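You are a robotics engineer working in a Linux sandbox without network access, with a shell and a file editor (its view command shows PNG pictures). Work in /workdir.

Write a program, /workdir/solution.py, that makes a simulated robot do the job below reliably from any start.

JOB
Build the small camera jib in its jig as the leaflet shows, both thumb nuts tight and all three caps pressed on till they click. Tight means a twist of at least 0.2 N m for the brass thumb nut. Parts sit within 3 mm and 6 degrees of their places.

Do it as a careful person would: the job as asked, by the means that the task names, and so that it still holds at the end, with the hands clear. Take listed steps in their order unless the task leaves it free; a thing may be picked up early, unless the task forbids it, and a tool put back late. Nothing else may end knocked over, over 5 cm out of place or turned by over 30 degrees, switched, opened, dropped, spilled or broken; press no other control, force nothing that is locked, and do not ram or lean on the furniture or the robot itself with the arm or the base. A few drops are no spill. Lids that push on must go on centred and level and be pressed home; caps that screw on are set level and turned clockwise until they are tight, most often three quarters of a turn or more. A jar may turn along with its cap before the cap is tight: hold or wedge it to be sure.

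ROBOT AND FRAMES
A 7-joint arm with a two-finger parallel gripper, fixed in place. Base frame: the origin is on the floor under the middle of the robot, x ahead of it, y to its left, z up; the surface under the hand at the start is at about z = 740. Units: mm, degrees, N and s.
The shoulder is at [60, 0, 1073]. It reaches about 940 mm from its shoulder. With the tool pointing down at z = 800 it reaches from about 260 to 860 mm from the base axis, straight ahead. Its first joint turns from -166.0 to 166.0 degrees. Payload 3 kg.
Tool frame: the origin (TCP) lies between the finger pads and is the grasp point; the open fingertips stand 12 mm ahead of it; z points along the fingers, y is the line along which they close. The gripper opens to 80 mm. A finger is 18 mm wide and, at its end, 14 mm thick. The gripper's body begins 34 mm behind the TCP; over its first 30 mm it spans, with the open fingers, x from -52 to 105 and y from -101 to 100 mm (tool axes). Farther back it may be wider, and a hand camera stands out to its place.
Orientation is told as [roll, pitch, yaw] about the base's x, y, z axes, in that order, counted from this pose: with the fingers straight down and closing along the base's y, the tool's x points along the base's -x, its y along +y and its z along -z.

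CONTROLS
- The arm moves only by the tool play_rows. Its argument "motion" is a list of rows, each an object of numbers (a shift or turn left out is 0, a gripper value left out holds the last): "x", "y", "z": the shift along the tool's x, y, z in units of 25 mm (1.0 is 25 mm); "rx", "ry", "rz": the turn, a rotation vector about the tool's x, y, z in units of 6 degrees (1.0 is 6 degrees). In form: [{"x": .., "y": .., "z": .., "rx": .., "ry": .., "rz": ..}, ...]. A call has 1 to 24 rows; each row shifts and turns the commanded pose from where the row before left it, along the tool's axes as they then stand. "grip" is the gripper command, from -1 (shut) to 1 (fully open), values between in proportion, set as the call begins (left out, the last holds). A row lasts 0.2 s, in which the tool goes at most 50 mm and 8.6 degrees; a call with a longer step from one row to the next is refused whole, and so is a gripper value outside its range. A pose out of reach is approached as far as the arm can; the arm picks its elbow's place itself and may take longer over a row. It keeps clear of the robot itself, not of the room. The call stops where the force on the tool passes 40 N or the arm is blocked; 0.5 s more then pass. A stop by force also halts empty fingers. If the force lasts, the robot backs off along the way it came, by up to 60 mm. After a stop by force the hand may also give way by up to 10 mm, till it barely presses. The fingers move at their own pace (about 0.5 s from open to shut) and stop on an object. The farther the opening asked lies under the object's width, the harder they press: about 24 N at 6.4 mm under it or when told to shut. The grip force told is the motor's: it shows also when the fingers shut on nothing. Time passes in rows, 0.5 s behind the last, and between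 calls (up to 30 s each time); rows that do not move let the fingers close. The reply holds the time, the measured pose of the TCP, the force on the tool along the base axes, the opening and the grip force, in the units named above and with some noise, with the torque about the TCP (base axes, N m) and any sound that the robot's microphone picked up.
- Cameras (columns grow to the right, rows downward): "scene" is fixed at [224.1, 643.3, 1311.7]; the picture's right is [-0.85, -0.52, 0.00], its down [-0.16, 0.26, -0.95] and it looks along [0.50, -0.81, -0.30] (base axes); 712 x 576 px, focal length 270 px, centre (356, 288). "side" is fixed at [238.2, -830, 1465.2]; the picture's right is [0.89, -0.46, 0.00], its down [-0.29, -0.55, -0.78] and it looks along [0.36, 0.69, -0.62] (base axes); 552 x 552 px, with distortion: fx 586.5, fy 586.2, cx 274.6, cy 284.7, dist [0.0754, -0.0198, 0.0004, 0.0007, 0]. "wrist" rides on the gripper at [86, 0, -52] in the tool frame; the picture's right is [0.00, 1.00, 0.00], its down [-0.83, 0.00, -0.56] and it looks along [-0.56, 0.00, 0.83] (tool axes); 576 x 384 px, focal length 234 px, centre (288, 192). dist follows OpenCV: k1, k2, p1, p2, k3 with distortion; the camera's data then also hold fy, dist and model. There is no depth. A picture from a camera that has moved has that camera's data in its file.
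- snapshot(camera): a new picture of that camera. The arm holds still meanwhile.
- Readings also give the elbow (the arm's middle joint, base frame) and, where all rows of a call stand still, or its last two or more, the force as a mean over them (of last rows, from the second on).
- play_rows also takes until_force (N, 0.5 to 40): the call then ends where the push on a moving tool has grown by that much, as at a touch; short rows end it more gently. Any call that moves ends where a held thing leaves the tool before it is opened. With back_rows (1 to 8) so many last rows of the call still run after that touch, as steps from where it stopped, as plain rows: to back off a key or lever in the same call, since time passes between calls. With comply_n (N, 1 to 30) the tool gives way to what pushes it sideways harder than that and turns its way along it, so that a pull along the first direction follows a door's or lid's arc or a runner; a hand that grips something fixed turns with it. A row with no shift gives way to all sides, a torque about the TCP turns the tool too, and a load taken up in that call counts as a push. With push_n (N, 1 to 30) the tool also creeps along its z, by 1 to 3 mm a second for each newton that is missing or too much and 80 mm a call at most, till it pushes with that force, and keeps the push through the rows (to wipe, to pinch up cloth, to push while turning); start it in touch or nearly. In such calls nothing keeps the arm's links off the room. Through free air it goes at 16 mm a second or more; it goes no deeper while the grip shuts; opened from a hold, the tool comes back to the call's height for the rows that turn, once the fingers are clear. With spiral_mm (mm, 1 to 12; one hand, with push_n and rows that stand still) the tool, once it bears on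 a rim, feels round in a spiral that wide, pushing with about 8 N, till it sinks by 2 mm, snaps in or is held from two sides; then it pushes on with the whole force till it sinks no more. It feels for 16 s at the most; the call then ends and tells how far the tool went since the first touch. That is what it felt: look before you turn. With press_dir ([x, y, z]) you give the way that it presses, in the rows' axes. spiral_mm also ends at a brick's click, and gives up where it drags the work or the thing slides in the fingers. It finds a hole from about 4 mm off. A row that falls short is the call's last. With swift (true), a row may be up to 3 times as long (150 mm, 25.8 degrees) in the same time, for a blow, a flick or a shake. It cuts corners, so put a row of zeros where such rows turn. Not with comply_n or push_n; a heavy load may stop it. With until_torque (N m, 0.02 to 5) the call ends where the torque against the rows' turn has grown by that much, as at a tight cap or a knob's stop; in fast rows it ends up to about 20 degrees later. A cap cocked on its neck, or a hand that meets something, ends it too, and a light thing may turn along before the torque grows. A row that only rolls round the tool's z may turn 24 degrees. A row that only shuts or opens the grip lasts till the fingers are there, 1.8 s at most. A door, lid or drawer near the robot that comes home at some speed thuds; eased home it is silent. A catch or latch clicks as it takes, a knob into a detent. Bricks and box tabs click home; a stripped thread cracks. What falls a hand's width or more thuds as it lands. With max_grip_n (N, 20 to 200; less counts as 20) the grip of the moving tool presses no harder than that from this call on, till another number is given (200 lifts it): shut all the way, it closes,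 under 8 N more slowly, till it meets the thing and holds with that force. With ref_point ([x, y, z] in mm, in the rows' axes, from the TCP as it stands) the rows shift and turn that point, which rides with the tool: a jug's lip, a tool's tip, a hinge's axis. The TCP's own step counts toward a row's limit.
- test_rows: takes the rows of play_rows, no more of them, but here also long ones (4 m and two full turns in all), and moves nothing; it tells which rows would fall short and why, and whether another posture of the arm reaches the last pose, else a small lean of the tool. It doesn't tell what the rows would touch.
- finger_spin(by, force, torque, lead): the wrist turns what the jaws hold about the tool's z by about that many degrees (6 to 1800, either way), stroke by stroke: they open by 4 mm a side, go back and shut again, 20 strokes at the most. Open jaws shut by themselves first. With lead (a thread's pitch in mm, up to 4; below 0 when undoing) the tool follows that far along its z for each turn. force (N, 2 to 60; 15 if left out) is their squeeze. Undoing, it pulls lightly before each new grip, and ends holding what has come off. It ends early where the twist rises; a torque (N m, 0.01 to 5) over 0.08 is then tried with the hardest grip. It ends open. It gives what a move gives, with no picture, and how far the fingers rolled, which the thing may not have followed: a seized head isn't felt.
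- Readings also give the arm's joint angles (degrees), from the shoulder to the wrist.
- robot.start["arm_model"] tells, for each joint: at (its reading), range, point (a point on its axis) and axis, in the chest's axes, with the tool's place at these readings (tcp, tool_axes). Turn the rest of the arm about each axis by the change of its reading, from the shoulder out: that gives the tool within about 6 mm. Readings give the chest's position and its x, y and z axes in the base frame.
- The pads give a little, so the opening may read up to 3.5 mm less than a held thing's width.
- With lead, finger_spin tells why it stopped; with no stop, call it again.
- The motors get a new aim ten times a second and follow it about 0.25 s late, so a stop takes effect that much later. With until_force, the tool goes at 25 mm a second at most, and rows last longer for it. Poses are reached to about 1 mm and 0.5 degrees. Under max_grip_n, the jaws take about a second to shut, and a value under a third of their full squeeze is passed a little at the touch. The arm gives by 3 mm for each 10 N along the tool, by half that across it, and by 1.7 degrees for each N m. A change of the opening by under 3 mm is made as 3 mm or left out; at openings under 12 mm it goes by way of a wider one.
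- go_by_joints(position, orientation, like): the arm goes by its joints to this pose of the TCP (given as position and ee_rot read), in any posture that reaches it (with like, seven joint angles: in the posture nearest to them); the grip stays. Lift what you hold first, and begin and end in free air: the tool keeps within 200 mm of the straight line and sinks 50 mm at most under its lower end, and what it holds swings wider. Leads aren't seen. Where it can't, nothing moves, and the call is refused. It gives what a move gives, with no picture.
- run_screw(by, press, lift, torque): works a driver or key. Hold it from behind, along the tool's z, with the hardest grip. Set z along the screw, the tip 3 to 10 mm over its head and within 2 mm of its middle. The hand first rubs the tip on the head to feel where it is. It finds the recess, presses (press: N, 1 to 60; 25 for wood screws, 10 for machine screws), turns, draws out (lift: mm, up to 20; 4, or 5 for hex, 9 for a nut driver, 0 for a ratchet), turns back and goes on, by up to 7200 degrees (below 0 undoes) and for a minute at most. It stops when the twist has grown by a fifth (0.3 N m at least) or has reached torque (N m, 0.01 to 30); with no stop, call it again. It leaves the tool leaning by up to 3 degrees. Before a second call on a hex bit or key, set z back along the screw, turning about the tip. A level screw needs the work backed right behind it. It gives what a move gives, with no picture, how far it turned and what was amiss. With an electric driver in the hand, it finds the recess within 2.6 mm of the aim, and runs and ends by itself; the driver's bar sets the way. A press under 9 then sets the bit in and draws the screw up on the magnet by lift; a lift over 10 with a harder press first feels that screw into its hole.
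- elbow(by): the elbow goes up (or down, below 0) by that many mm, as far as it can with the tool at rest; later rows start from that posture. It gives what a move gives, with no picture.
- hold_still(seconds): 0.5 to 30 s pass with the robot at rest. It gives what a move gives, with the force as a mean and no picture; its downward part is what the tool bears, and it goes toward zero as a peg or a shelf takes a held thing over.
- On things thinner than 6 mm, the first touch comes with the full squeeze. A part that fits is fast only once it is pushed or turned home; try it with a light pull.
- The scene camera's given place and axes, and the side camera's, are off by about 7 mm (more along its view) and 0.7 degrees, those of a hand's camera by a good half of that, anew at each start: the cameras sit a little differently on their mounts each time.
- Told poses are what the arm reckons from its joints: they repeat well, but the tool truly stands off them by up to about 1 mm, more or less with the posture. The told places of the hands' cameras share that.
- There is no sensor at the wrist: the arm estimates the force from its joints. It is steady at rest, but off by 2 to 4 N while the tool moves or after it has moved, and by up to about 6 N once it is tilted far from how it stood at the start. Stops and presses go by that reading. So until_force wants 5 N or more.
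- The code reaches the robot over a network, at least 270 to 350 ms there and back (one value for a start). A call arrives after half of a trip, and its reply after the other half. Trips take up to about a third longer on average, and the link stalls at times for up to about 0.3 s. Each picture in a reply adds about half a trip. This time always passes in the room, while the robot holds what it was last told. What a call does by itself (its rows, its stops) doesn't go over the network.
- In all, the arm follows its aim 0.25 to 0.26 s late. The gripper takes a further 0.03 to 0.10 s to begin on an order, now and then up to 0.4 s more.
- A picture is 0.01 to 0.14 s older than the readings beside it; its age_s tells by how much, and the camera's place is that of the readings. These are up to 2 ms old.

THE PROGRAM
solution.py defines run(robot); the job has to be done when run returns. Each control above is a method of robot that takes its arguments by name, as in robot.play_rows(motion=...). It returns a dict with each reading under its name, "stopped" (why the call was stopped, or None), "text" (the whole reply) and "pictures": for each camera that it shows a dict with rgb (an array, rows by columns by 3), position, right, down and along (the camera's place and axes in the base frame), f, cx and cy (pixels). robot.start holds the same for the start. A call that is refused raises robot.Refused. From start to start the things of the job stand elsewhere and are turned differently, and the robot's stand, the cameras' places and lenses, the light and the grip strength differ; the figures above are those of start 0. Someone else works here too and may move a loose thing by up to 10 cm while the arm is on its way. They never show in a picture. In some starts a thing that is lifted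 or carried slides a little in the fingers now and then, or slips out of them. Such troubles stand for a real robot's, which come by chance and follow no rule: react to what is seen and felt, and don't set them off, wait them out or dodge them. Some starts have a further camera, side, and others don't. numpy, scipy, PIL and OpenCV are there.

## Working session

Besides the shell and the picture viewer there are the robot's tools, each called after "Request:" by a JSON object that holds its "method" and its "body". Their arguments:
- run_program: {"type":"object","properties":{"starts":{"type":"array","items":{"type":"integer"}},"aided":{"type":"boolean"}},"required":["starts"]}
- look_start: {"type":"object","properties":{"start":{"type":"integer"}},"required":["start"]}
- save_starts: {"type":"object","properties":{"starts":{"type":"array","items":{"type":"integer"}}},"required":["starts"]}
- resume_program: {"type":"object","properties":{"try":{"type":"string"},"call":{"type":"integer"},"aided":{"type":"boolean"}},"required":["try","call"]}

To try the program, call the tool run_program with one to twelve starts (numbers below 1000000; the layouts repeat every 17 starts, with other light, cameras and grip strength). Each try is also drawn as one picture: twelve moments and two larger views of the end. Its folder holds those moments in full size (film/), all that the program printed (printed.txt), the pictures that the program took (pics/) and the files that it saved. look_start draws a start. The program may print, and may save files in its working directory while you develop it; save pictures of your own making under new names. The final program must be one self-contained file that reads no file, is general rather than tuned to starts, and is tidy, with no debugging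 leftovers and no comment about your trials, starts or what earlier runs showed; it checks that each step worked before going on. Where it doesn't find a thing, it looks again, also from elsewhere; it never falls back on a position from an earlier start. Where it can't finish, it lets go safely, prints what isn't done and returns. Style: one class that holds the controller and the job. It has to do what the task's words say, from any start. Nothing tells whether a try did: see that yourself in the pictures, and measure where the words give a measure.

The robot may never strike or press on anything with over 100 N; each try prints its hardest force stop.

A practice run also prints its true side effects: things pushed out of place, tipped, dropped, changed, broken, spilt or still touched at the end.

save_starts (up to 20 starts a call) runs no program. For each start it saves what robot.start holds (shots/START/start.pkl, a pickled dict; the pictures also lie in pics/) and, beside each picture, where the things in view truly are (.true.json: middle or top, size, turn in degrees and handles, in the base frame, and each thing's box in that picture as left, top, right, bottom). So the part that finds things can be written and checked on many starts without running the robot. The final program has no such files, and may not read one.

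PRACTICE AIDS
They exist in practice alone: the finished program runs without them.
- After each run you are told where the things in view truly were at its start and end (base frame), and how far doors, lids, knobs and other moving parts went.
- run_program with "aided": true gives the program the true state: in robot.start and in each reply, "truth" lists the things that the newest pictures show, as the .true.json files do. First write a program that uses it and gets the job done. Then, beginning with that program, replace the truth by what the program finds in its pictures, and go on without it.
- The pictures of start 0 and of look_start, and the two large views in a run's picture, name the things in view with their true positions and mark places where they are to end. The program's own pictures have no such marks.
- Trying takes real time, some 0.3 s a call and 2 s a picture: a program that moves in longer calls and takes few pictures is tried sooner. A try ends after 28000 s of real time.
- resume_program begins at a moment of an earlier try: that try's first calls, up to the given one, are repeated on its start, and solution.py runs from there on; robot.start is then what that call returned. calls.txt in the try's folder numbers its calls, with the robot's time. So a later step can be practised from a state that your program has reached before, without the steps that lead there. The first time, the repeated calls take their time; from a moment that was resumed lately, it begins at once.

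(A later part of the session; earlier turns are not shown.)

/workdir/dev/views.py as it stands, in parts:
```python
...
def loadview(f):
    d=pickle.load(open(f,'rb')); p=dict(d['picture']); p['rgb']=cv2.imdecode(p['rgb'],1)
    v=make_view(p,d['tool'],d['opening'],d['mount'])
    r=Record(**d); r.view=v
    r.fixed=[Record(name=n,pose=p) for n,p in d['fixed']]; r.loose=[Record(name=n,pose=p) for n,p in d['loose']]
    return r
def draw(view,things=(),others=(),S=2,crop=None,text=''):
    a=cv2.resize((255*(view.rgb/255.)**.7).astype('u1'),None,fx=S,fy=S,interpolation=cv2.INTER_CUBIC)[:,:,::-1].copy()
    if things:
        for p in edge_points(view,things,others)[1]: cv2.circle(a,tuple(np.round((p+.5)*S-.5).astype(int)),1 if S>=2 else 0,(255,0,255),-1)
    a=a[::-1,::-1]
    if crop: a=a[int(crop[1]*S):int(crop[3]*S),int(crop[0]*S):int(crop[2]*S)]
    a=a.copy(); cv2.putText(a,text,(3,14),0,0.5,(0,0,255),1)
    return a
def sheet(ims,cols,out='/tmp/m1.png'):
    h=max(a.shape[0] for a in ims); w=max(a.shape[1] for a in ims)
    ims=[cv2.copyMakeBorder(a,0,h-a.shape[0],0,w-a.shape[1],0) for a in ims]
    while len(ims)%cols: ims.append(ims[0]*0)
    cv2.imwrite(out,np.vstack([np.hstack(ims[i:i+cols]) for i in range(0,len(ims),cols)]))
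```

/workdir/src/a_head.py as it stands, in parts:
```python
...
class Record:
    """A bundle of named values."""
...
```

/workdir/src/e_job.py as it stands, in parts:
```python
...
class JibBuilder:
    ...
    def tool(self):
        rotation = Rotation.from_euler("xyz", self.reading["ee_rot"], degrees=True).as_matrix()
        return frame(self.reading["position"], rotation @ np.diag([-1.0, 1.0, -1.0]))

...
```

```bash
cd /workdir; cat src/c_vis.py; cat dev/views.py
```

```text
# ---------------------------------------------------------------- seeing

def hues(rgb):
    """Two colour measures: tint hardly changes from sun to shade, warmth does."""
    log = np.log(rgb + 8.0)
    red, blue = log[..., 0] - log[..., 1], log[..., 2] - log[..., 1]
    return 0.86 * red + 0.51 * blue, 0.51 * red - 0.86 * blue


def ramp(value, zero, one):
    return np.clip((value - zero) / (one - zero), 0, 1).astype(np.float32)


def table_hue(views):
    """Tint and warmth of the green table top where the sun is on it."""
    tint = np.concatenate([view.tint[::3, ::3].ravel() for view in views])
    warmth = np.concatenate([view.warmth[::3, ::3].ravel() for view in views])
    green = (tint < -0.07) & (tint > -0.3) & (np.abs(warmth) < 0.35)
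    return float(np.median(tint[green])), float(np.percentile(warmth[green], 80))


def likeness(view, colour, table):
    """How much each pixel looks like the colour, from 0 to 1."""
    tint, warmth = view.tint - table[0], view.warmth - table[1]
    if colour == "grey":
        return ramp(tint, 0.05, 0.11) * ramp(warmth, 0.14, 0.06) * ramp(warmth, -0.6, -0.45) * ramp(tint, 0.5, 0.4)
    if colour == "wood":
        return ramp(tint, 0.03, 0.07) * ramp(warmth, -0.04, 0.03) * ramp(warmth, 0.7, 0.55)
    if colour == "orange":
        return ramp(tint, 0.08, 0.14) * ramp(warmth, 0.18, 0.28) * ramp(warmth - tint, -0.1, 0.0)
    if colour == "red":
        return ramp(tint, 0.24, 0.34) * ramp(tint - warmth, 0.0, 0.1) * ramp(warmth, -0.1, 0.0)
    if colour == "yellow":
        red, green, blue = np.moveaxis(cv2.GaussianBlur(view.rgb, (0, 0), 0.9), 2, 0)
        glare = ramp(green, 225, 238) * ramp(red - green, -4, 0) * ramp(green - blue, 20, 36)
        return np.maximum(ramp(warmth, 0.06, 0.15) * ramp(tint - 0.1 * warmth, 0.09, 0.04), glare)
    if colour == "blue":
        return ramp(warmth, -0.33, -0.45)
    return ramp(tint, 0.1, 0.05) * ramp(warmth, 0.12, 0.06) * ramp(warmth, -0.5, -0.4)


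def make_view(picture, tool, opening, mount):
    """A wrist picture; mount is how the camera truly sits on its told pose."""
    axes = np.array([picture["right"], picture["down"], picture["along"]], float).T
    told = frame(picture["position"], Rotation.from_matrix(axes).as_matrix())
    rgb = np.asarray(picture["rgb"], np.float32)
    tint, warmth = hues(cv2.GaussianBlur(rgb, (0, 0), 0.9))
    view = Record(told=told, pose=told @ mount, f=picture["f"], rgb=rgb, tint=tint, warmth=warmth, tool=tool,
                  centre=np.array([picture["cx"], picture["cy"]]) - 0.5)
    fingers = covered(view, [carry(tool, corners(box)) for box in finger_boxes(opening)])
    spare = 25 if np.allclose(mount, np.eye(4)) else 7
    view.clear = 1 - cv2.dilate(fingers, np.ones((spare, spare), np.uint8))
    return view


def project(view, points):
    """Pixels of the points, and the points in the camera's frame."""
    local = carry(inverse(view.pose), points)
    return view.centre + view.f * local[..., :2] / np.maximum(local[..., 2:], 1.0), local


def covered(view, clouds):
    """Mask of the pixels that the hulls of the point clouds cover."""
    mask = np.zeros(view.rgb.shape[:2], np.uint8)
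    for cloud in clouds:
        pixels, local = project(view, cloud)
        pixels = pixels[local[:, 2] > 20]
        if len(pixels) > 2:
            cv2.fillConvexPoly(mask, cv2.convexHull(pixels.round().astype(np.int32)), 1)
    return mask


def sample(image, pixels):
    return cv2.remap(image, pixels.astype(np.float32), None, cv2.INTER_LINEAR)


def plan_view(views, colour, table, grid, known):
    """Evidence on a level grid: for the colour, for bare table, and for the place being seen."""
    total = np.zeros(grid.shape[:2] + (3,), np.float32)
    seen = np.zeros(grid.shape[:2], np.float32)
    hulls = [carry(thing.pose, hull) for thing in known for hull in HULLS[thing.name]]
    hulls = [hull for hull in hulls if hull[:, 2].max() > grid[0, 0, 2] - 4]
    for view in views:
        free = view.clear * (1 - covered(view, hulls))
        layers = np.dstack([likeness(view, colour, table), likeness(view, "table", table), np.ones_like(view.tint)])
        pixels, local = project(view, grid)
        found = sample(layers * free[..., None], pixels) * (local[..., 2:] > 30)
        total += found * (250 / np.linalg.norm(local, axis=2, keepdims=True)) ** 6
        seen = np.maximum(seen, found[..., 2])
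    total /= total[..., 2:] + 1e-9
    return total[..., 0], total[..., 1], seen.astype(np.float32)


def stencils(name, rotation, cell, eye):
    """Masks of a thing's outline as eye casts it on the grid, of the band about it and of its surroundings."""
    if name == "leaflet":
        solids = [corners((-LEAFLET.half[0], LEAFLET.half[0], -LEAFLET.half[1], LEAFLET.half[1], 0, 0))]
    else:
        solids = [hull - (0, 0, KIT[name].level) for hull, solid in zip(HULLS[name], KIT[name].solids) if solid[0] != "pin"]
    solids = [hull @ rotation.T for hull in solids]
    shadows = [eye[:2] + (hull[:, :2] - eye[:2]) * eye[2] / (eye[2] - hull[:, 2:]) for hull in solids]
    reach, fine = int((np.abs(np.vstack(shadows)).max() + 22) / cell), 3
    mask = np.zeros((fine * (2 * reach + 1),) * 2, np.uint8)
    for shadow in shadows:
        cv2.fillConvexPoly(mask, cv2.convexHull((((shadow / cell + reach) * fine + 1) * 16).astype(np.int32)), 1, shift=4)
    outside = cv2.distanceTransform(1 - mask, cv2.DIST_L2, 3) * cell / fine
    width = 16 if name in ("jig", "leaflet") else 7
    masks = [mask, (outside > 0) & (outside < width), (outside > 3) & (outside < 20)]
    if name == "leaflet":
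        x, y = np.mgrid[:len(mask), :len(mask)][::-1] - len(mask) / 2
        masks[1:] = [one & (x * rotation[0, 0] + y * rotation[1, 0] < 0) for one in masks[1:]]
    masks = [cv2.resize(one.astype(np.float32), (2 * reach + 1,) * 2, interpolation=cv2.INTER_AREA) for one in masks]
    return [one / one.sum() for one in masks]


def search(name, views, table, middle, radius, known, yaws=None, most=1):
    """Places within radius of middle (and at its height) where the thing's colour and outline show, best first."""
    shape = Record(colour="grey", level=4, round=False, half=LEAFLET.half) if name == "leaflet" else KIT[name]
    cell = 4.0 if name in ("leaflet", "jig") else 1.5 if shape.round else 2.5
    span = int((radius + max(shape.half) + 45) / cell)
    y, x = np.mgrid[-span:span + 1, -span:span + 1] * cell
    centre = np.add(middle, (0, 0, shape.level))
    grid = centre + np.dstack([x, y, 0 * x])
    eye = views[0].pose[:3, 3] - centre if len(views) == 1 else np.array([0, 0, 1e6])
    colour, bare, seen = plan_view(views, shape.colour, table, grid, known)

    def mean(layer, stencil):
        return cv2.filter2D(layer, -1, stencil, borderType=cv2.BORDER_CONSTANT)

    def rate(yaw):
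        inside, band, wide = stencils(name, turn("z", yaw), cell, eye)
        fill = mean(colour * seen + 0.3 * (1 - seen), inside)
        spill = mean(colour * seen + 0.1 * (1 - seen), band)
        setting = ramp(mean(bare * seen + 0.3 * (1 - seen), wide), 0.1, 0.3) if middle[2] < TABLE + 5 else 1
        return (fill - spill) * setting * (np.hypot(x, y) < radius)

    step = min(6.0, np.degrees(1.1 * min(shape.half) / max(shape.half)))
    yaws = [0.0] if shape.round else np.arange(*(yaws or (-90, 90)), step)
    rates = np.array([rate(yaw) for yaw in yaws])
    best, found = rates.max(0), []
    while len(found) < most and best.max() > 0.3:
        at = np.unravel_index(best.argmax(), best.shape)
        yaw, score = yaws[rates[:, at[0], at[1]].argmax()], best[at]
        best = best * (np.hypot(x - x[at], y - y[at]) > 1.5 * max(shape.half))
        if not shape.round and len(found) == 0:
            fine = yaw + np.linspace(-0.6, 0.6, 7) * step
            finer = np.array([rate(one) for one in fine])
            index, *at = np.unravel_index(finer.argmax(), finer.shape)
            yaw, at, score = fine[index], tuple(at), finer.max()
        found.append(Record(name=name, pose=flat(*grid[at][:2], middle[2], yaw), score=float(score)))
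    return found


def edge_points(view, things, others=()):
    """The things' edges that the view can show: points, pixels, normals in the picture."""
    eye = view.pose[:3, 3]
    points, ways = [], []
    for thing in things:
        own, way = edges(thing.name, carry(inverse(thing.pose), eye))
        points.append(carry(thing.pose, own))
        ways.append(way @ thing.pose[:3, :3].T)
    points, ways = np.vstack(points), np.vstack(ways)
    pixels, local = project(view, points)
    run = project(view, points + ways)[0] - pixels
    keep = (local[:, 2] > 25) & (pixels > 4).all(1) & (pixels < np.array(view.rgb.shape[1::-1]) - 5).all(1)
    keep &= np.linalg.norm(run, axis=1) > 0.12
    keep[keep] = view.clear[pixels[keep, 1].astype(int), pixels[keep, 0].astype(int)] > 0
    for thing in [*things, *others]:
        if thing.name in KIT and keep.any():
            back = inverse(thing.pose)
            keep[keep] = ~hidden(thing.name, carry(back, points[keep]), carry(back, eye))
    run = run[keep] / np.linalg.norm(run[keep], axis=1, keepdims=True)
    return points[keep], pixels[keep], np.c_[run[:, 1], -run[:, 0]]


def edge_profiles(view, pixels, normals, reach):
    """Across each edge point, in quarter pixels: offsets, the colour's slope, and how like an edge that is."""
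    offsets = np.arange(-reach - 3, reach + 3.01, 0.25)
    across = pixels[:, None] + offsets[:, None] * normals[:, None]
    along = np.c_[-normals[:, 1], normals[:, 0]][:, None]
    colour = sum(sample(view.rgb, across + k * along) for k in (-1.2, 0, 1.2)) / 3
    slope = 4 * np.linalg.norm(gaussian_filter1d(colour, 2.8, axis=1, order=1), axis=2)
    tint, warmth = (4 * np.abs(gaussian_filter1d(hue, 4.0, axis=1, order=1)) for hue in hues(colour))
    contrast = np.maximum(slope - 1.0, 0) / (0.06 * colour.mean(2) + 2.0)
    strength = contrast / (1 + contrast) * (0.55 + 0.45 * ramp(tint / 0.035 + warmth / 0.15, 0.3, 1))
    return offsets, slope, strength


def nearest_edges(view, pixels, normals, reach):
    """Offsets to the best edge within reach of each point, and its strength (0 for none)."""
    offsets, slope, strength = edge_profiles(view, pixels, normals, reach)
    peak = (slope >= np.roll(slope, 1, 1)) & (slope > np.roll(slope, -1, 1)) & (np.abs(offsets) <= reach)
    rows, at = np.arange(len(pixels)), (peak * strength * np.exp(-(offsets / reach) ** 2)).argmax(1)
    left, top, right = slope[rows, at - 1], slope[rows, at], slope[rows, (at + 1) % len(offsets)]
    shift = np.clip(0.125 * (left - right) / np.minimum(left - 2 * top + right, -1e-6), -0.25, 0.25)
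    return offsets[at] + shift, (peak * strength)[rows, at]


def slopes(view, points, normals, pivot):
    """Pixels across the edges per mm and degree that the points move in pivot's frame."""
    local = project(view, points)[1]
    pull = np.c_[normals, -(normals * local[:, :2]).sum(1) / local[:, 2]] * (view.f / local[:, 2:])
    pull = pull @ view.pose[:3, :3].T @ pivot[:3, :3]
    return np.c_[pull, np.radians(np.cross(carry(inverse(pivot), points), pull))]


def nudge(change):
    return frame(change[:3], Rotation.from_rotvec(change[3:], degrees=True).as_matrix())


def moved(things, motion):
    return [Record(name=thing.name, pose=motion @ thing.pose) for thing in things]


def fit(view, things, pivot, spread, hunt=(0,) * 6, others=(), focus=np.inf):
    """Moves the things as one until their edges lie on the picture's.

    spread is how far they may be off along and about pivot's axes, hunt how far to try
    them out first; edges farther than focus from the pivot count less. Gives the motion
    (base frame), its six values, and the share of the edges that was found.
    """
    change = np.zeros(6)
    points, pixels, normals = edge_points(view, things, others)
    if len(points) < 12:
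        return Record(motion=np.eye(4), change=change, share=0.0)
    if any(hunt):
        rate = slopes(view, points, normals, pivot)
        speed = np.sqrt((rate ** 2).mean(0))
        axes = [np.linspace(-far, far, 2 * min(7, int(np.ceil(far * speed[i] / 0.9))) + 1) for i, far in enumerate(hunt)]
        tries = np.array(list(itertools.product(*axes)))
        some = slice(None, None, 1 + len(points) // 300)
        shifts = rate[some] @ tries.T
        offsets, _, strength = edge_profiles(view, pixels[some], normals[some], int(min(40, np.abs(shifts).max())))
        index = np.clip(((shifts - offsets[0]) * 4).round().astype(int), 0, len(offsets) - 1)
        doubt = 0.01 * ((tries / np.maximum(hunt, 1e-9)) ** 2).sum(1)
        change = tries[(np.take_along_axis(strength, index, 1).mean(0) - doubt).argmax()]
    for reach in (3.0, 2.0, 1.5, 1.5):
        motion = pivot @ nudge(change) @ inverse(pivot)
        points, pixels, normals = edge_points(view, moved(things, motion), others)
        if len(points) < 12:
            return Record(motion=np.eye(4), change=change, share=0.0)
        miss, strength = nearest_edges(view, pixels, normals, reach)
        rate = slopes(view, points, normals, frame(carry(motion, pivot[:3, 3]), pivot[:3, :3]))
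        near = 1 / (1 + (np.linalg.norm(points - pivot[:3, 3], axis=1) / focus) ** 2)
        prior, step = np.diag(1 / np.maximum(spread, 1e-3) ** 2), np.zeros(6)
        for _ in range(4):
            weight = 2 * near * strength / (1 + ((miss - rate @ step) / (0.3 * reach)) ** 2)
            step = np.linalg.solve(rate.T * weight @ rate + prior, rate.T * weight @ miss - prior @ change)
        change = change + step
    good = (strength > 0.15) & (np.abs(miss - rate @ step) < 0.9)
    return Record(motion=pivot @ nudge(change) @ inverse(pivot), change=change, share=float(near @ good / near.sum()))


def calibrate(views, jig):
    """The camera's true seat on the hand and the jig's pose, from views of the jig from several sides."""
    own, pose, size = np.zeros(6), jig.pose, 12 + 3 * len(views)
    spread = np.r_[3, 3, 5, 0.5, 0.5, 0.5, 50, 50, 0.3, 0.05, 0.05, 10, [0.25] * (size - 12)]
    for far in (12, 6, 3, 1.5, 0):
        matrix, vector, used = np.diag(spread ** -2.0), np.zeros(size), 0
        vector[:6] = -own
        vector[8:11] = TABLE - pose[2, 3], -np.degrees(pose[2, 1]), np.degrees(pose[2, 0])
        vector /= spread ** 2
        for i, view in enumerate(views):
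            view.pose = view.told @ nudge(own)
            jig = Record(name="jig", pose=pose)
            alone = fit(view, [jig], pose, (8, 8, 8, 1, 1, 2), (far, far, 0.75 * far, 0, 0, far / 8))
            if alone.share < 0.5:
                continue
            points, pixels, normals = edge_points(view, moved([jig], alone.motion))
            miss, strength = nearest_edges(view, pixels, normals, 1.5)
            weight = 0.5 * strength / (1 + (miss / 0.5) ** 2)
            points = carry(inverse(alone.motion), points)
            miss = miss + ((pixels - project(view, points)[0]) * normals).sum(1)
            rate = np.zeros((len(points), size))
            rate[:, :6] = -slopes(view, points, normals, view.pose)
            rate[:, 6:12] = slopes(view, points, normals, pose)
            rate[:, 12 + 3 * i:15 + 3 * i] = rate[:, 6:9]
            matrix += rate.T * weight @ rate
            vector += rate.T * weight @ miss
            used += 1
        step = np.linalg.solve(matrix, vector)
        own, pose = own + step[:6], pose @ nudge(step[6:12])
    return Record(mount=nudge(own), pose=flat(*pose[:2, 3], TABLE, heading(pose)), used=used)


def in_sight(view, thing):
    """The share of the thing that lies in the picture and clear of the fingers."""
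    pixels, local = project(view, carry(thing.pose, np.vstack(SKINS[thing.name])))
    return float((sample(view.clear.astype(np.float32), pixels[None])[0] * (local[:, 2] > 30)).mean())


def hole_contrast(view, thing, x=0.0):
    """How far the colours on the thing's top at x are from all those on a ring about that place."""
    shape = KIT[thing.name]
    size = shape.marks[0][2] if shape.marks else 4.0
    inner, outer, ring = (
        np.log(8 + sample(view.rgb, project(view, carry(thing.pose, circle(x, radius, shape.height, 0.5)[0]))[0][None])[0])
        for radius in (0.38 * size, 0.82 * size, size + 3.4))
    return float(np.percentile(np.abs(np.vstack([inner, outer])[:, None] - ring).mean(2).min(1), 90))


def confirm(rough, views, table, known, radius):
    """Matches a rough find in the view that shows it best; its score then also tells how well the edges fit."""
    name, shape, place = rough.name, KIT[rough.name], rough.pose[:3, 3]
    view = max(views, key=lambda one: in_sight(one, rough) ** 6 / np.linalg.norm(one.pose[:3, 3] - place) ** 2
               * (one.pose[2, 3] - place[2]) ** 0.5)
    yaws = (-180, 180) if "bracket" in name else (heading(rough.pose) - 7, heading(rough.pose) + 7)
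    found = search(name, [view], table, place, radius, known, yaws)
    if not found:
        return Record(name=name, pose=rough.pose, score=0.0)
    thing = found[0]
    if name == "boom":
        ends = [Record(name=name, pose=thing.pose @ flat(0, 0, 0, yaw)) for yaw in (0, 180)]
        thing.pose = max(ends, key=lambda end: max(
            hole_contrast(view, end, shape.marks[0][1] + off) for off in range(-6, 7))).pose
    slack = (3, 3, 0, 0, 0, 0) if shape.round else (6, 3, 0, 0, 0, 150 / shape.half[0])
    edge = fit(view, [thing], thing.pose, (4, 4, 0, 0, 0, 0 if shape.round else 3), slack, known)
    thing.pose = edge.motion @ thing.pose
    thing.score *= edge.share
    if shape.round and (hole_contrast(view, thing) > 0.13) != bool(shape.marks):
        thing.score *= 0.55
    return thing


def find(name, views, table, middle, radius, known, count=1):
    """Up to count sure finds of a part, best first."""
    spare = 3 if KIT[name].round else 0
    found = [confirm(rough, views, table, known, 60 if "bracket" in name else 20)
             for rough in search(name, views, table, middle, radius, known, most=2 * count - 1 + spare)]
    kept = []
    for thing in sorted(found, key=lambda one: -one.score):
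        if thing.score > 0.3 and all(apart(thing.pose, other.pose) > 15 for other in kept):
            kept.append(thing)
    return kept[:count]
import sys,glob,time,pickle; sys.path[:0]=['/workdir/dev','/workdir']
from solution import *
def loadview(f):
    d=pickle.load(open(f,'rb')); p=dict(d['picture']); p['rgb']=cv2.imdecode(p['rgb'],1)
    v=make_view(p,d['tool'],d['opening'],d['mount'])
    r=Record(**d); r.view=v
    r.fixed=[Record(name=n,pose=p) for n,p in d['fixed']]; r.loose=[Record(name=n,pose=p) for n,p in d['loose']]
    return r
def draw(view,things=(),others=(),S=2,crop=None,text=''):
    a=cv2.resize((255*(view.rgb/255.)**.7).astype('u1'),None,fx=S,fy=S,interpolation=cv2.INTER_CUBIC)[:,:,::-1].copy()
    if things:
        for p in edge_points(view,things,others)[1]: cv2.circle(a,tuple(np.round((p+.5)*S-.5).astype(int)),1 if S>=2 else 0,(255,0,255),-1)
    a=a[::-1,::-1]
    if crop: a=a[int(crop[1]*S):int(crop[3]*S),int(crop[0]*S):int(crop[2]*S)]
    a=a.copy(); cv2.putText(a,text,(3,14),0,0.5,(0,0,255),1)
    return a
def sheet(ims,cols,out='/tmp/m1.png'):
    h=max(a.shape[0] for a in ims); w=max(a.shape[1] for a in ims)
    ims=[cv2.copyMakeBorder(a,0,h-a.shape[0],0,w-a.shape[1],0) for a in ims]
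    while len(ims)%cols: ims.append(ims[0]*0)
    cv2.imwrite(out,np.vstack([np.hstack(ims[i:i+cols]) for i in range(0,len(ims),cols)]))
```

```bash
cd /workdir; awk -F'[][]' '$2>=24 && $2<=76' runs/023_start37/log.txt | cut -c1-230; ls runs/023_start37 runs/023_start37/film
```

```text
[24]     > grip=1 [720.3, -127.7, 920.1] [0.0, -21.8, -0.1] F [-1.3, -0.6, -1.1] T [0.09, -0.17, 0.23] w 80.0 0.1  
[25]     >  [817.6, 154.1, 842.9] [0.1, -0.5, 11.8] F [0.4, 1.0, -2.0] T [-0.29, -0.04, 0.2] w 80.0 0.0  
[26]   seen mast bracket [830.67 156.92 740.  ] -32.46 0.72 was [831.16 156.95 740.  ]
[26]   pick mast bracket -8 8.2 lean 0 yaw -32.46 0.01 open 41 early 0 cost 13.24
[27]     >  [823.8, 160.9, 798.5] [0.0, 0.1, -32.6] F [-0.9, 1.2, -0.8] T [-0.07, -0.27, 0.15] w 80.0 0.0  
[28]     > grip=0.025 [823.8, 160.7, 798.6] [0.0, 0.1, -32.6] F [-0.8, 1.1, -1.0] T [-0.05, -0.26, 0.15] w 41.0 0.0  
[29]   still [-0.11 -0.14 -0.    0.    0.    0.02] 0.89
[30]     > until_force=10 [823.6, 161.2, 760.1] [0.0, 0.1, -32.6] F [0.0, 0.2, 0.3] T [-0.07, -0.05, 0.28] w 41.0 0.1  
[31]     > grip=-1 [823.7, 161.1, 760.3] [0.0, 0.1, -32.6] F [-0.1, 0.8, 0.3] T [-0.05, -0.14, 0.27] w 24.4 37.4  
[32]     >  [740.8, -72.9, 787.7] [-0.3, 0.0, -0.3] F [-0.5, 0.0, -3.7] T [-0.1, 0.04, 0.29] w 24.3 37.1  
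[33]   hold [ 1.5   0.35  0.05 -0.04  0.33 -0.5 ] 0.49 wide [ 0.47  0.53  3.88  0.14  3.06 -0.21] 0.72 shift 7.84
[33]   local [-0.06  0.26 -0.01  0.   -0.   -0.02] 0.75
[34]     >  [739.6, -73.8, 787.3] [-0.3, 0.0, 0.2] F [0.2, -0.4, -1.4] T [0.03, 0.09, 0.28] w 24.3 37.1  
[35]     >  [741.0, -74.1, 787.6] [0.4, 0.0, 0.2] F [0.4, 1.3, -2.6] T [-0.14, -0.05, 0.24] w 24.3 36.6  
[36]     > until_force=12 [741.1, -74.3, 782.4] [0.4, -0.1, 0.2] F [-0.9, -0.9, -1.7] T [-0.13, -0.15, 0.21] w 24.3 37.7 STOP row 4: force 
[36]   down [ 0.93 -0.75 10.12]
[37]     > push_n=10 spiral_mm=4 [739.8, -75.1, 776.5] [0.1, 0.4, -0.1] F [-0.2, -1.1, -0.6] T [-0.18, 0.08, 0.2] w 24.3 37.2 STOP row 8: it sank and bears again, or is held from two sides ('EXTRA', {'the tool went since the first
[37]   spiral : it sank and bears again, or is held from two sides; the commanded pose is now the measured one
[37]   down [-0.37 -1.55  4.22]
[38]     > until_force=12 [739.7, -75.2, 776.4] [0.1, 0.3, -0.1] F [-2.0, 0.1, 0.9] T [-0.2, -0.03, 0.25] w 24.3 36.8 STOP row 2: force 
[38]   down [-0.47 -1.65  4.12]
[39]     >  [739.1, -74.9, 786.4] [0.1, 0.3, -0.2] F [-1.3, 0.5, -3.4] T [-0.21, -0.17, 0.01] w 24.3 37.4  
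[40]     >  [741.0, -73.5, 787.5] [0.0, -0.3, -0.1] F [0.9, 1.3, -3.5] T [-0.21, 0.03, 0.15] w 24.3 37.1  
[41]   hold [-0.3   0.24  0.07 -0.04  0.07 -0.02] 0.49 wide [ 0.06  0.13  3.82  0.02 -0.01 -0.01] 0.71 shift 3.84
[41]   local [ 0.2   0.29 -0.01  0.   -0.   -0.01] 0.73
[42]     >  [740.8, -73.9, 787.0] [-0.3, 0.2, 0.4] F [-0.3, 0.6, -2.7] T [-0.15, -0.04, 0.17] w 24.3 37.1  
[43]     >  [740.2, -73.3, 787.7] [0.5, 0.1, -0.1] F [0.9, 2.1, -2.1] T [-0.25, 0.04, 0.03] w 24.3 36.6  
[44]     > until_force=12 [741.2, -73.4, 781.8] [0.5, 0.1, -0.1] F [-1.5, 1.9, -0.8] T [-0.23, -0.29, 0.33] w 24.3 36.8 STOP row 5: force 
[44]   down [0.85 0.13 9.52]
[45]     > push_n=10 spiral_mm=4 [739.9, -76.0, 776.0] [0.1, 0.8, 0.1] F [-0.1, 2.1, -1.2] T [-0.29, 0.0, 0.32] w 24.3 37.2 STOP row 8: it sank and bears again, or is held from two sides ('EXTRA', {'the tool went since the first t
[45]   spiral : it sank and bears again, or is held from two sides; the commanded pose is now the measured one
[45]   down [-0.45 -2.47  3.72]
[46]     > until_force=12 [740.0, -76.0, 776.0] [0.1, 0.7, 0.1] F [-0.9, 1.0, -0.4] T [-0.29, -0.02, 0.22] w 24.3 36.9 STOP row 2: force 
[46]   down [-0.35 -2.47  3.72]
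[47]     >  [740.0, -76.3, 787.3] [0.1, 0.7, 0.1] F [0.2, 1.2, -3.5] T [-0.21, 0.02, 0.08] w 24.3 36.6  
[47] TROUBLE the mast bracket does not go on
[48]     >  [824.0, 161.6, 780.0] [0.0, 0.1, -32.3] F [0.9, -0.7, -2.3] T [0.03, 0.05, 0.28] w 24.3 37.1  
[49]     > until_force=7 [824.3, 161.4, 764.1] [0.0, 0.0, -32.5] F [-0.1, 2.0, -1.7] T [-0.33, -0.2, 0.27] w 24.3 36.9 STOP row 6: force 
[50]     > grip=-0.043 [824.3, 161.3, 764.0] [0.0, 0.0, -32.5] F [0.5, 2.6, 0.5] T [-0.43, -0.27, 0.22] w 38.4 0.1  
[51]     >  [823.1, 161.2, 803.2] [0.0, 0.0, -32.5] F [0.0, 0.0, -1.5] T [-0.07, 0.1, 0.29] w 38.4 0.0  
[52]     > grip=1 [823.1, 161.3, 803.3] [0.0, 0.0, -32.5] F [0.0, -0.1, -1.5] T [-0.05, 0.1, 0.29] w 80.0 0.1  
[53]     >  [494.8, 203.4, 950.2] [-0.3, 19.8, 24.7] F [0.0, 1.2, -0.8] T [-0.2, -0.06, 0.2] w 80.0 0.0  
[55]     >  [535.9, -67.1, 948.6] [0.3, 20.1, -7.5] F [-1.3, 2.0, -1.6] T [-0.22, -0.14, 0.07] w 80.0 0.1  
[57]     >  [415.7, -320.3, 951.7] [-0.2, 20.2, -42.4] F [-2.0, 0.8, -2.0] T [-0.03, -0.09, 0.23] w 80.0 0.1  
[59]     >  [618.8, -405.8, 930.4] [0.1, 4.9, -36.2] F [-0.5, 1.3, -1.0] T [-0.1, -0.27, 0.28] w 80.0 0.1  
[61]     >  [688.7, -109.8, 929.1] [-0.3, 11.9, -9.8] F [-0.2, 0.3, -1.1] T [-0.13, -0.08, 0.27] w 80.0 0.1  
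[63]     >  [723.6, 189.8, 930.9] [0.0, 5.2, 16.2] F [1.0, 1.8, -2.3] T [-0.27, -0.08, 0.08] w 80.0 0.1  
[64] map boom 535,-98 -91 s0.62; levelling bar 626,-52 77 s0.47; mast bracket 832,158 -33 s0.61; camera bracket 749,-433 3 s0.50; large counterweight 472,20 0 s0.63; small counterweight 686,126 0 s0.66; post cap 537,168 -0 s0.57; 
[65]     > grip=1 [723.3, 189.6, 931.1] [0.1, 5.1, 16.2] F [-0.3, 1.6, -1.2] T [-0.24, -0.17, 0.2] w 80.0 0.1  
[66]     >  [817.7, 154.4, 842.0] [0.0, 0.0, 11.5] F [-1.3, 1.2, -1.5] T [-0.11, -0.13, 0.08] w 80.0 0.1  
[67]   seen mast bracket [831.14 157.31 740.  ] -32.41 0.69 was [831.97 157.51 740.  ]
[67]   pick mast bracket -8 8.2 lean 0 yaw -32.41 0.01 open 41 early 0 cost 13.24
[68]     >  [825.1, 162.5, 798.9] [0.2, 0.0, -32.5] F [-0.9, 1.0, -1.5] T [-0.24, -0.35, 0.03] w 80.0 0.0  
[69]     > grip=0.025 [824.5, 161.5, 798.8] [0.2, 0.0, -32.5] F [-1.5, 1.4, -1.2] T [-0.22, -0.37, 0.08] w 41.0 0.0  
[70]   still [-0.12  0.06  0.    0.    0.   -0.04] 0.88
[71]     > until_force=10 [824.8, 161.4, 760.2] [0.2, 0.0, -32.5] F [-0.5, 0.0, -0.7] T [-0.06, -0.09, 0.3] w 41.0 0.0  
[72]     > grip=-1 [824.9, 161.4, 760.6] [-0.2, 0.2, -32.5] F [-0.6, 0.4, -0.7] T [-0.13, -0.25, 0.21] w 24.3 36.8  
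[73]     >  [742.6, -75.1, 802.7] [-0.2, -0.8, -0.3] F [-7.4, -0.9, 27.4] T [-0.11, 0.01, 0.34] w 6.8 37.0  
[73] TROUBLE the arm fell short
[74]     >  [768.8, 10.7, 802.0] [0.0, 0.2, -11.3] F [0.6, 0.3, -1.1] T [-0.01, 0.0, 0.25] w 0.0 21.3 STOP row 5: the held thing left the tool 
[74] TROUBLE the mast bracket slipped out of the fingers
[75]     > grip=-0.7 [768.9, 10.5, 802.1] [0.0, 0.1, -11.3] F [0.1, 0.6, -0.8] T [-0.06, -0.03, 0.28] w 12.0 0.0  
[76]     >  [768.7, 10.9, 841.8] [0.0, 0.1, -11.3] F [0.7, 0.6, 0.0] T [-0.18, 0.05, 0.24] w 12.0 0.2  
runs/023_start37:
calls.txt
film
film.png
log.txt
pics
printed.txt
solution.py
view_003.pkl
view_005.pkl
view_007.pkl
view_009.pkl
view_011.pkl
view_013.pkl
view_015.pkl
view_017.pkl
view_019.pkl
view_021.pkl
view_023.pkl
view_026.pkl
view_029.pkl
view_033.pkl
view_041.pkl
view_054.pkl
view_056.pkl
view_058.pkl
view_060.pkl
view_062.pkl
view_064.pkl
view_067.pkl
view_070.pkl
view_079.pkl
view_081.pkl
view_083.pkl
view_085.pkl
view_087.pkl
view_089.pkl
view_092.pkl
view_094.pkl
view_096.pkl
view_098.pkl
view_100.pkl
view_103.pkl
view_105.pkl
view_107.pkl
view_109.pkl
view_111.pkl
view_113.pkl
view_115.pkl
view_117.pkl
view_119.pkl
view_122.pkl
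view_124.pkl
view_126.pkl
view_128.pkl
view_130.pkl
view_132.pkl
view_134.pkl
view_136.pkl
view_138.pkl
view_141.pkl
view_143.pkl
view_145.pkl
view_147.pkl
view_149.pkl
view_151.pkl
view_153.pkl
view_155.pkl
view_157.pkl
view_162.pkl
view_164.pkl
view_166.pkl
view_168.pkl
view_170.pkl
view_172.pkl
view_175.pkl
view_177.pkl
view_179.pkl
view_181.pkl
view_183.pkl
view_186.pkl
view_188.pkl
view_190.pkl
view_192.pkl
view_194.pkl
view_196.pkl
view_198.pkl
view_200.pkl
view_202.pkl
view_205.pkl
view_207.pkl
view_209.pkl
view_211.pkl
view_213.pkl
view_215.pkl
view_217.pkl
view_219.pkl
view_221.pkl
view_224.pkl
view_226.pkl
view_228.pkl
view_230.pkl
view_232.pkl
view_234.pkl
view_236.pkl
view_238.pkl
view_240.pkl
view_245.pkl
view_247.pkl
view_249.pkl
view_251.pkl
view_253.pkl
view_255.pkl
view_258.pkl
view_260.pkl
view_262.pkl
view_264.pkl
view_266.pkl
view_269.pkl
view_271.pkl
view_273.pkl
view_275.pkl
view_277.pkl
view_279.pkl
view_281.pkl
view_283.pkl
view_285.pkl
view_288.pkl
view_290.pkl
view_292.pkl
view_294.pkl
view_296.pkl
view_298.pkl
view_300.pkl
view_302.pkl
view_304.pkl
view_307.pkl
view_309.pkl
view_311.pkl
view_313.pkl
view_315.pkl
view_317.pkl
view_319.pkl
view_321.pkl
view_323.pkl
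view_328.pkl
view_330.pkl
view_332.pkl
view_334.pkl
view_336.pkl
view_338.pkl
view_341.pkl
view_343.pkl
view_345.pkl
view_347.pkl
view_349.pkl
view_352.pkl
view_354.pkl
view_356.pkl
view_358.pkl
view_360.pkl
view_362.pkl
view_364.pkl
view_366.pkl
view_368.pkl
view_371.pkl
view_373.pkl
view_375.pkl
view_377.pkl
view_379.pkl
view_381.pkl
view_383.pkl
view_385.pkl
view_387.pkl
view_390.pkl
view_392.pkl
view_394.pkl
view_396.pkl
view_398.pkl
view_400.pkl
view_402.pkl
view_404.pkl
view_406.pkl

runs/023_start37/film:
00_0s.png
01_26s.png
02_77s.png
03_104s.png
04_131s.png
05_173s.png
06_254s.png
07_342s.png
08_439s.png
09_552s.png
10_801s.png
11_918s.png
```

```bash
cd /workdir; cat > /tmp/v.py <<'E'
import sys; sys.path[:0]=['/workdir/dev']
from views import *
ims=[]
for n in (33,41,92,94):
    r=loadview(f'runs/023_start37/view_{n:03d}.pkl')
    th=[Record(name=r.held,pose=r.tool@r.in_hand)] if r.held else []
    ims.append(draw(r.view,th,S=1.5,text=str(n)))
sheet(ims,2)
E
python /tmp/v.py; cat runs/023_start37/printed.txt | head -30
```

```text
Trying the mast bracket again: the mast bracket does not go on.
Trying the mast bracket again: the arm fell short.
Trying the mast bracket again: the mast bracket slipped out of the fingers.
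Trying the mast bracket again: no mast bracket was found.
Trying the mast bracket again: no mast bracket was found.
Trying the mast bracket again: no mast bracket was found.
Trying the mast bracket again: no mast bracket was found.
Stopped, since the mast bracket could not be mounted. Not mounted: 1 x boom, 1 x levelling bar, 1 x mast bracket, 1 x camera bracket, 1 x large counterweight, 1 x small counterweight, 1 x post cap, 2 x thumb nut, 2 x pin cap, 4 x spacer.
```

View /tmp/m1.png

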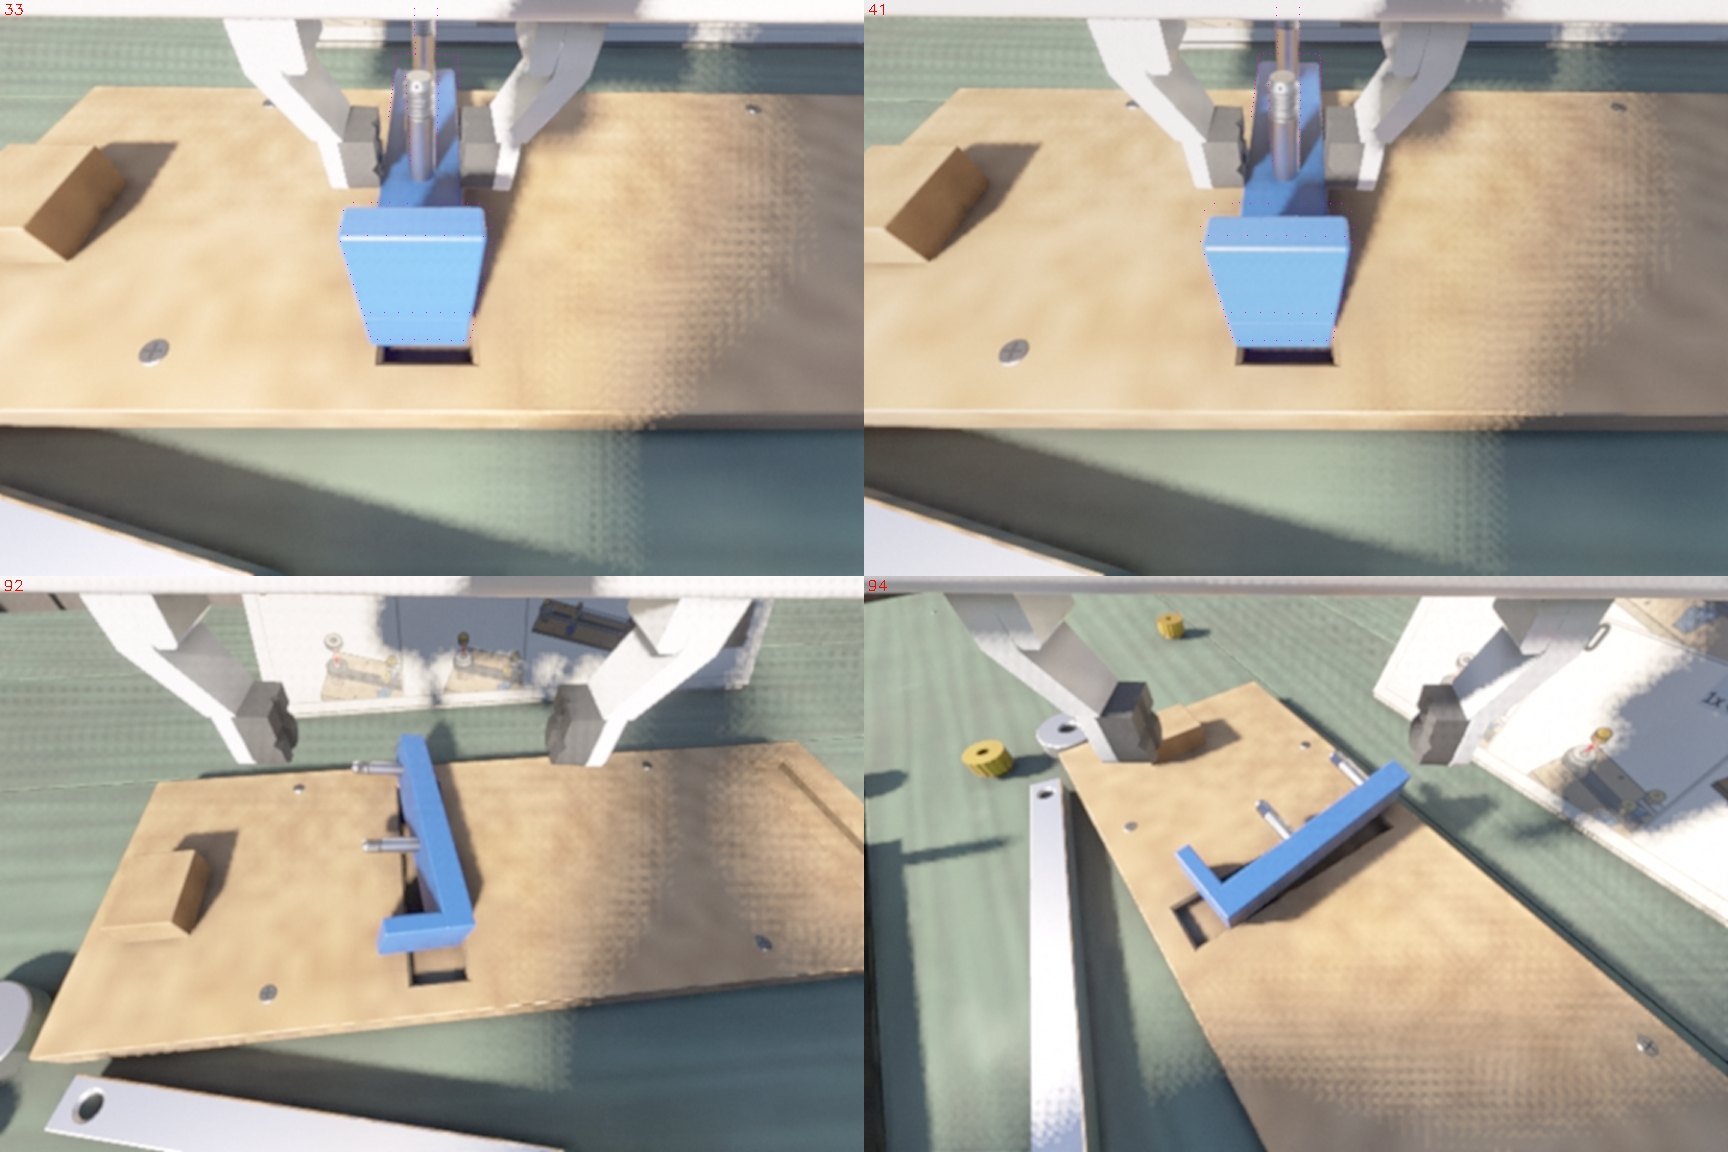

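```bash
cd /workdir; grep -v "  > " runs/023_start36/log.txt | grep -v "\] map" | head -40 | cut -c1-200; echo; grep -v "  > " runs/023_start35/log.txt | grep -v "\] map" | head -12 | cut -c1-200; ls runs/023_start36/view* | head -30 | xargs -n1 basename | tr '\n' ' '; ls runs/023_start35/view* | head -30 | xargs -n1 basename | tr '\n' ' '; grep -h -B1 -A1 "TROUBLE" runs/02[12]_start*/log.txt | grep TROUBLE | sed 's/.*TROUBLE//' | sort | uniq -c
```

```text
[23] jig [('jig', array([ 749.15, -130.81,  740.  ]), np.float64(0.06133782313612263)), ('leaflet', array([ 899.12, -196.65,  740.  ]), np.float64(13.924643379500887))]
[23] STEP mast bracket t 42.9
[26]   seen mast bracket [817.86 164.74 740.  ] -4.58 0.72 was [817.84 164.21 740.  ]
[26]   pick mast bracket -8 8.2 lean 0 yaw -4.58 0.06 open 41 early 0 cost 11.43
[31]   still [ 0.13 -0.23 -0.    0.    0.    0.02] 0.96
[35] DROP mast bracket [800.17 131.03 818.2 ]
[35] TROUBLE dropped mast bracket
[55]   seen mast bracket [818.58 138.5  740.  ] -6.59 0.35 was [816.28 136.86 740.  ]
[55]   pick mast bracket -8 8.2 lean 0 yaw -6.59 0.06 open 41 early 0 cost 11.44
[60]   still [ 0.17 -0.4  -0.   -0.    0.   -0.1 ] 0.32
[65]   seen mast bracket [818.76 138.32 740.  ] -6.54 0.34 was [818.58 138.5  740.  ]
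[65]   pick mast bracket -8 8.2 lean 0 yaw -6.54 0.06 open 41 early 0 cost 11.43
[70]   still [-0.19 -0.06 -0.   -0.    0.   -0.07] 0.34
[75]   seen mast bracket [817.99 138.61 740.  ] -6.4 0.33 was [818.76 138.32 740.  ]
[75]   pick mast bracket -8 8.2 lean 0 yaw -6.4 0.06 open 41 early 0 cost 11.42
[80]   still [ 0.09 -0.43 -0.   -0.    0.    0.08] 0.34
[85]   seen mast bracket [818.09 138.49 740.  ] -6.45 0.32 was [817.99 138.61 740.  ]
[85]   pick mast bracket -8 8.2 lean 0 yaw -6.45 0.06 open 41 early 0 cost 11.43
[88]   still [ 0.59 -0.38 -0.   -0.    0.    0.08] 0.34
[88] TROUBLE the mast bracket cannot be gripped
[108]   seen mast bracket [818.21 138.61 740.  ] -6.5 0.35 was [816.31 137.07 740.  ]
[108]   pick mast bracket -8 8.2 lean 0 yaw -6.5 0.06 open 41 early 0 cost 11.43
[113]   still [ 0.54 -0.38 -0.   -0.    0.   -0.  ] 0.31
[118]   seen mast bracket [818.44 138.61 740.  ] -6.51 0.32 was [818.21 138.61 740.  ]
[118]   pick mast bracket -8 8.2 lean 0 yaw -6.51 0.06 open 41 early 0 cost 11.43
[123]   still [-0.28 -0.52 -0.   -0.    0.    0.22] 0.35
[128]   seen mast bracket [818.55 138.7  740.  ] -6.57 0.33 was [818.44 138.61 740.  ]
[128]   pick mast bracket -8 8.2 lean 0 yaw -6.57 0.06 open 41 early 0 cost 11.44
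[132]   still [ 0.2  -0.6  -0.   -0.    0.    0.19] 0.34
[137]   seen mast bracket [817.94 138.75 740.  ] -6.39 0.32 was [818.55 138.7  740.  ]
[137]   pick mast bracket -8 8.2 lean 0 yaw -6.39 0.06 open 41 early 0 cost 11.42
[140]   still [ 0.11 -0.58 -0.   -0.    0.    0.12] 0.36
[140] TROUBLE the mast bracket cannot be gripped
[160]   seen mast bracket [818.27 138.8  740.  ] -6.4 0.34 was [814.46 137.2  740.  ]
[160]   pick mast bracket -8 8.2 lean 0 yaw -6.4 0.06 open 41 early 0 cost 11.43
[165]   still [ 0.46 -0.27 -0.   -0.   -0.   -0.38] 0.25
[170]   seen mast bracket [818.09 138.62 740.  ] -6.38 0.34 was [818.27 138.8  740.  ]
[170]   pick mast bracket -8 8.2 lean 0 yaw -6.38 0.06 open 41 early 0 cost 11.42
[175]   still [-0.08 -0.55 -0.   -0.   -0.    0.05] 0.38
[180]   seen mast bracket [818.18 138.68 740.  ] -6.46 0.34 was [818.09 138.62 740.  ]

[23] jig [('jig', array([ 750.84, -130.72,  740.  ]), np.float64(-0.0025072136333890143)), ('leaflet', array([ 864.84, -180.73,  740.  ]), np.float64(-2.192830445368101))]
[23] STEP mast bracket t 42.5
[26]   seen mast bracket [839.17 164.66 740.  ] 7.96 0.77 was [839.29 164.16 740.  ]
[26]   pick mast bracket -8 8.2 lean 0 yaw 7.96 -0.0 open 41 early 0 cost 10.56
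[31]   still [ 0.15 -0.02 -0.   -0.    0.   -0.01] 0.92
[35] DROP mast bracket [792.76  60.75 818.5 ]
[35] TROUBLE dropped mast bracket
[53]   check mast bracket [ 1.18  0.18  0.02  0.01  0.01 -0.02] 0.51
[55]   check mast bracket [-0.05 -2.64  0.    0.01  0.01 -0.01] 0.46
[118] TROUBLE no mast bracket was found
[136]   check mast bracket [ 1.02  0.07  0.02  0.01  0.01 -0.08] 0.52
[138]   check mast bracket [ 0.08 -2.72  0.01  0.01 -0.   -0.03] 0.48
view_003.pkl view_005.pkl view_007.pkl view_009.pkl view_011.pkl view_013.pkl view_015.pkl view_017.pkl view_019.pkl view_021.pkl view_023.pkl view_026.pkl view_031.pkl view_040.pkl view_042.pkl view_044.pkl view_046.pkl view_048.pkl view_050.pkl view_053.pkl view_055.pkl view_060.pkl view_063.pkl view_065.pkl view_070.pkl view_073.pkl view_075.pkl view_080.pkl view_083.pkl view_085.pkl view_003.pkl view_005.pkl view_007.pkl view_009.pkl view_011.pkl view_013.pkl view_015.pkl view_017.pkl view_019.pkl view_021.pkl view_023.pkl view_026.pkl view_031.pkl view_040.pkl view_042.pkl view_044.pkl view_046.pkl view_048.pkl view_050.pkl view_053.pkl view_055.pkl view_057.pkl view_059.pkl view_061.pkl view_064.pkl view_066.pkl view_068.pkl view_070.pkl view_072.pkl view_074.pkl       1  it is not seen at its place
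      1  the boom does not go on
      1  the boom has slid in the fingers
      1  the boom slipped out of the fingers
      1  the camera bracket slipped out of the fingers
      1  the levelling bar has slid in the fingers
      2  the levelling bar slipped out of the fingers
      1  the pin cap has slid in the fingers
      1  the small counterweight slipped out of the fingers
      2  the spacer has slid in the fingers
      2  the spacer is not where it was
      1  the spacer slipped out of the fingers
      3  the thumb nut has slid in the fingers
      1  the thumb nut is not on its pin
      4  the thumb nut slipped out of the fingers
```

```bash
cd /workdir; cat > /tmp/v.py <<'E'
import sys; sys.path[:0]=['/workdir/dev']
from views import *
ims=[]
for s,n in ((36,55),(36,60),(35,50),(35,53)):
    r=loadview(f'runs/023_start{s}/view_{n:03d}.pkl')
    th=[t for t in r.loose if t.name=='mast bracket']
    ims.append(draw(r.view,th,S=1.5,text=f'{s} {n}'))
    print([t for t in r.truth if 'mast' in str(t.get('name'))])
sheet(ims,2)
E
python /tmp/v.py
```

```text
[{'name': 'mast bracket', 'centre': [813.0, 126.0, 762.0], 'size': [25.0, 124.0, 42.0], 'yaw': -96.0, 'tilt': 59, 'foot_top_z': [740.0, 783.0]}]
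[{'name': 'mast bracket', 'centre': [813.0, 126.0, 762.0], 'size': [25.0, 124.0, 42.0], 'yaw': -96.0, 'tilt': 59, 'foot_top_z': [740.0, 783.0]}]
[{'name': 'mast bracket', 'centre': [811.0, 138.0, 752.0], 'size': [25.0, 124.0, 42.0], 'yaw': -47.0, 'tilt': 90, 'foot_top_z': [740.0, 765.0]}]
[{'name': 'mast bracket', 'centre': [811.0, 138.0, 752.0], 'size': [25.0, 124.0, 42.0], 'yaw': -47.0, 'tilt': 90, 'foot_top_z': [740.0, 765.0]}]
```

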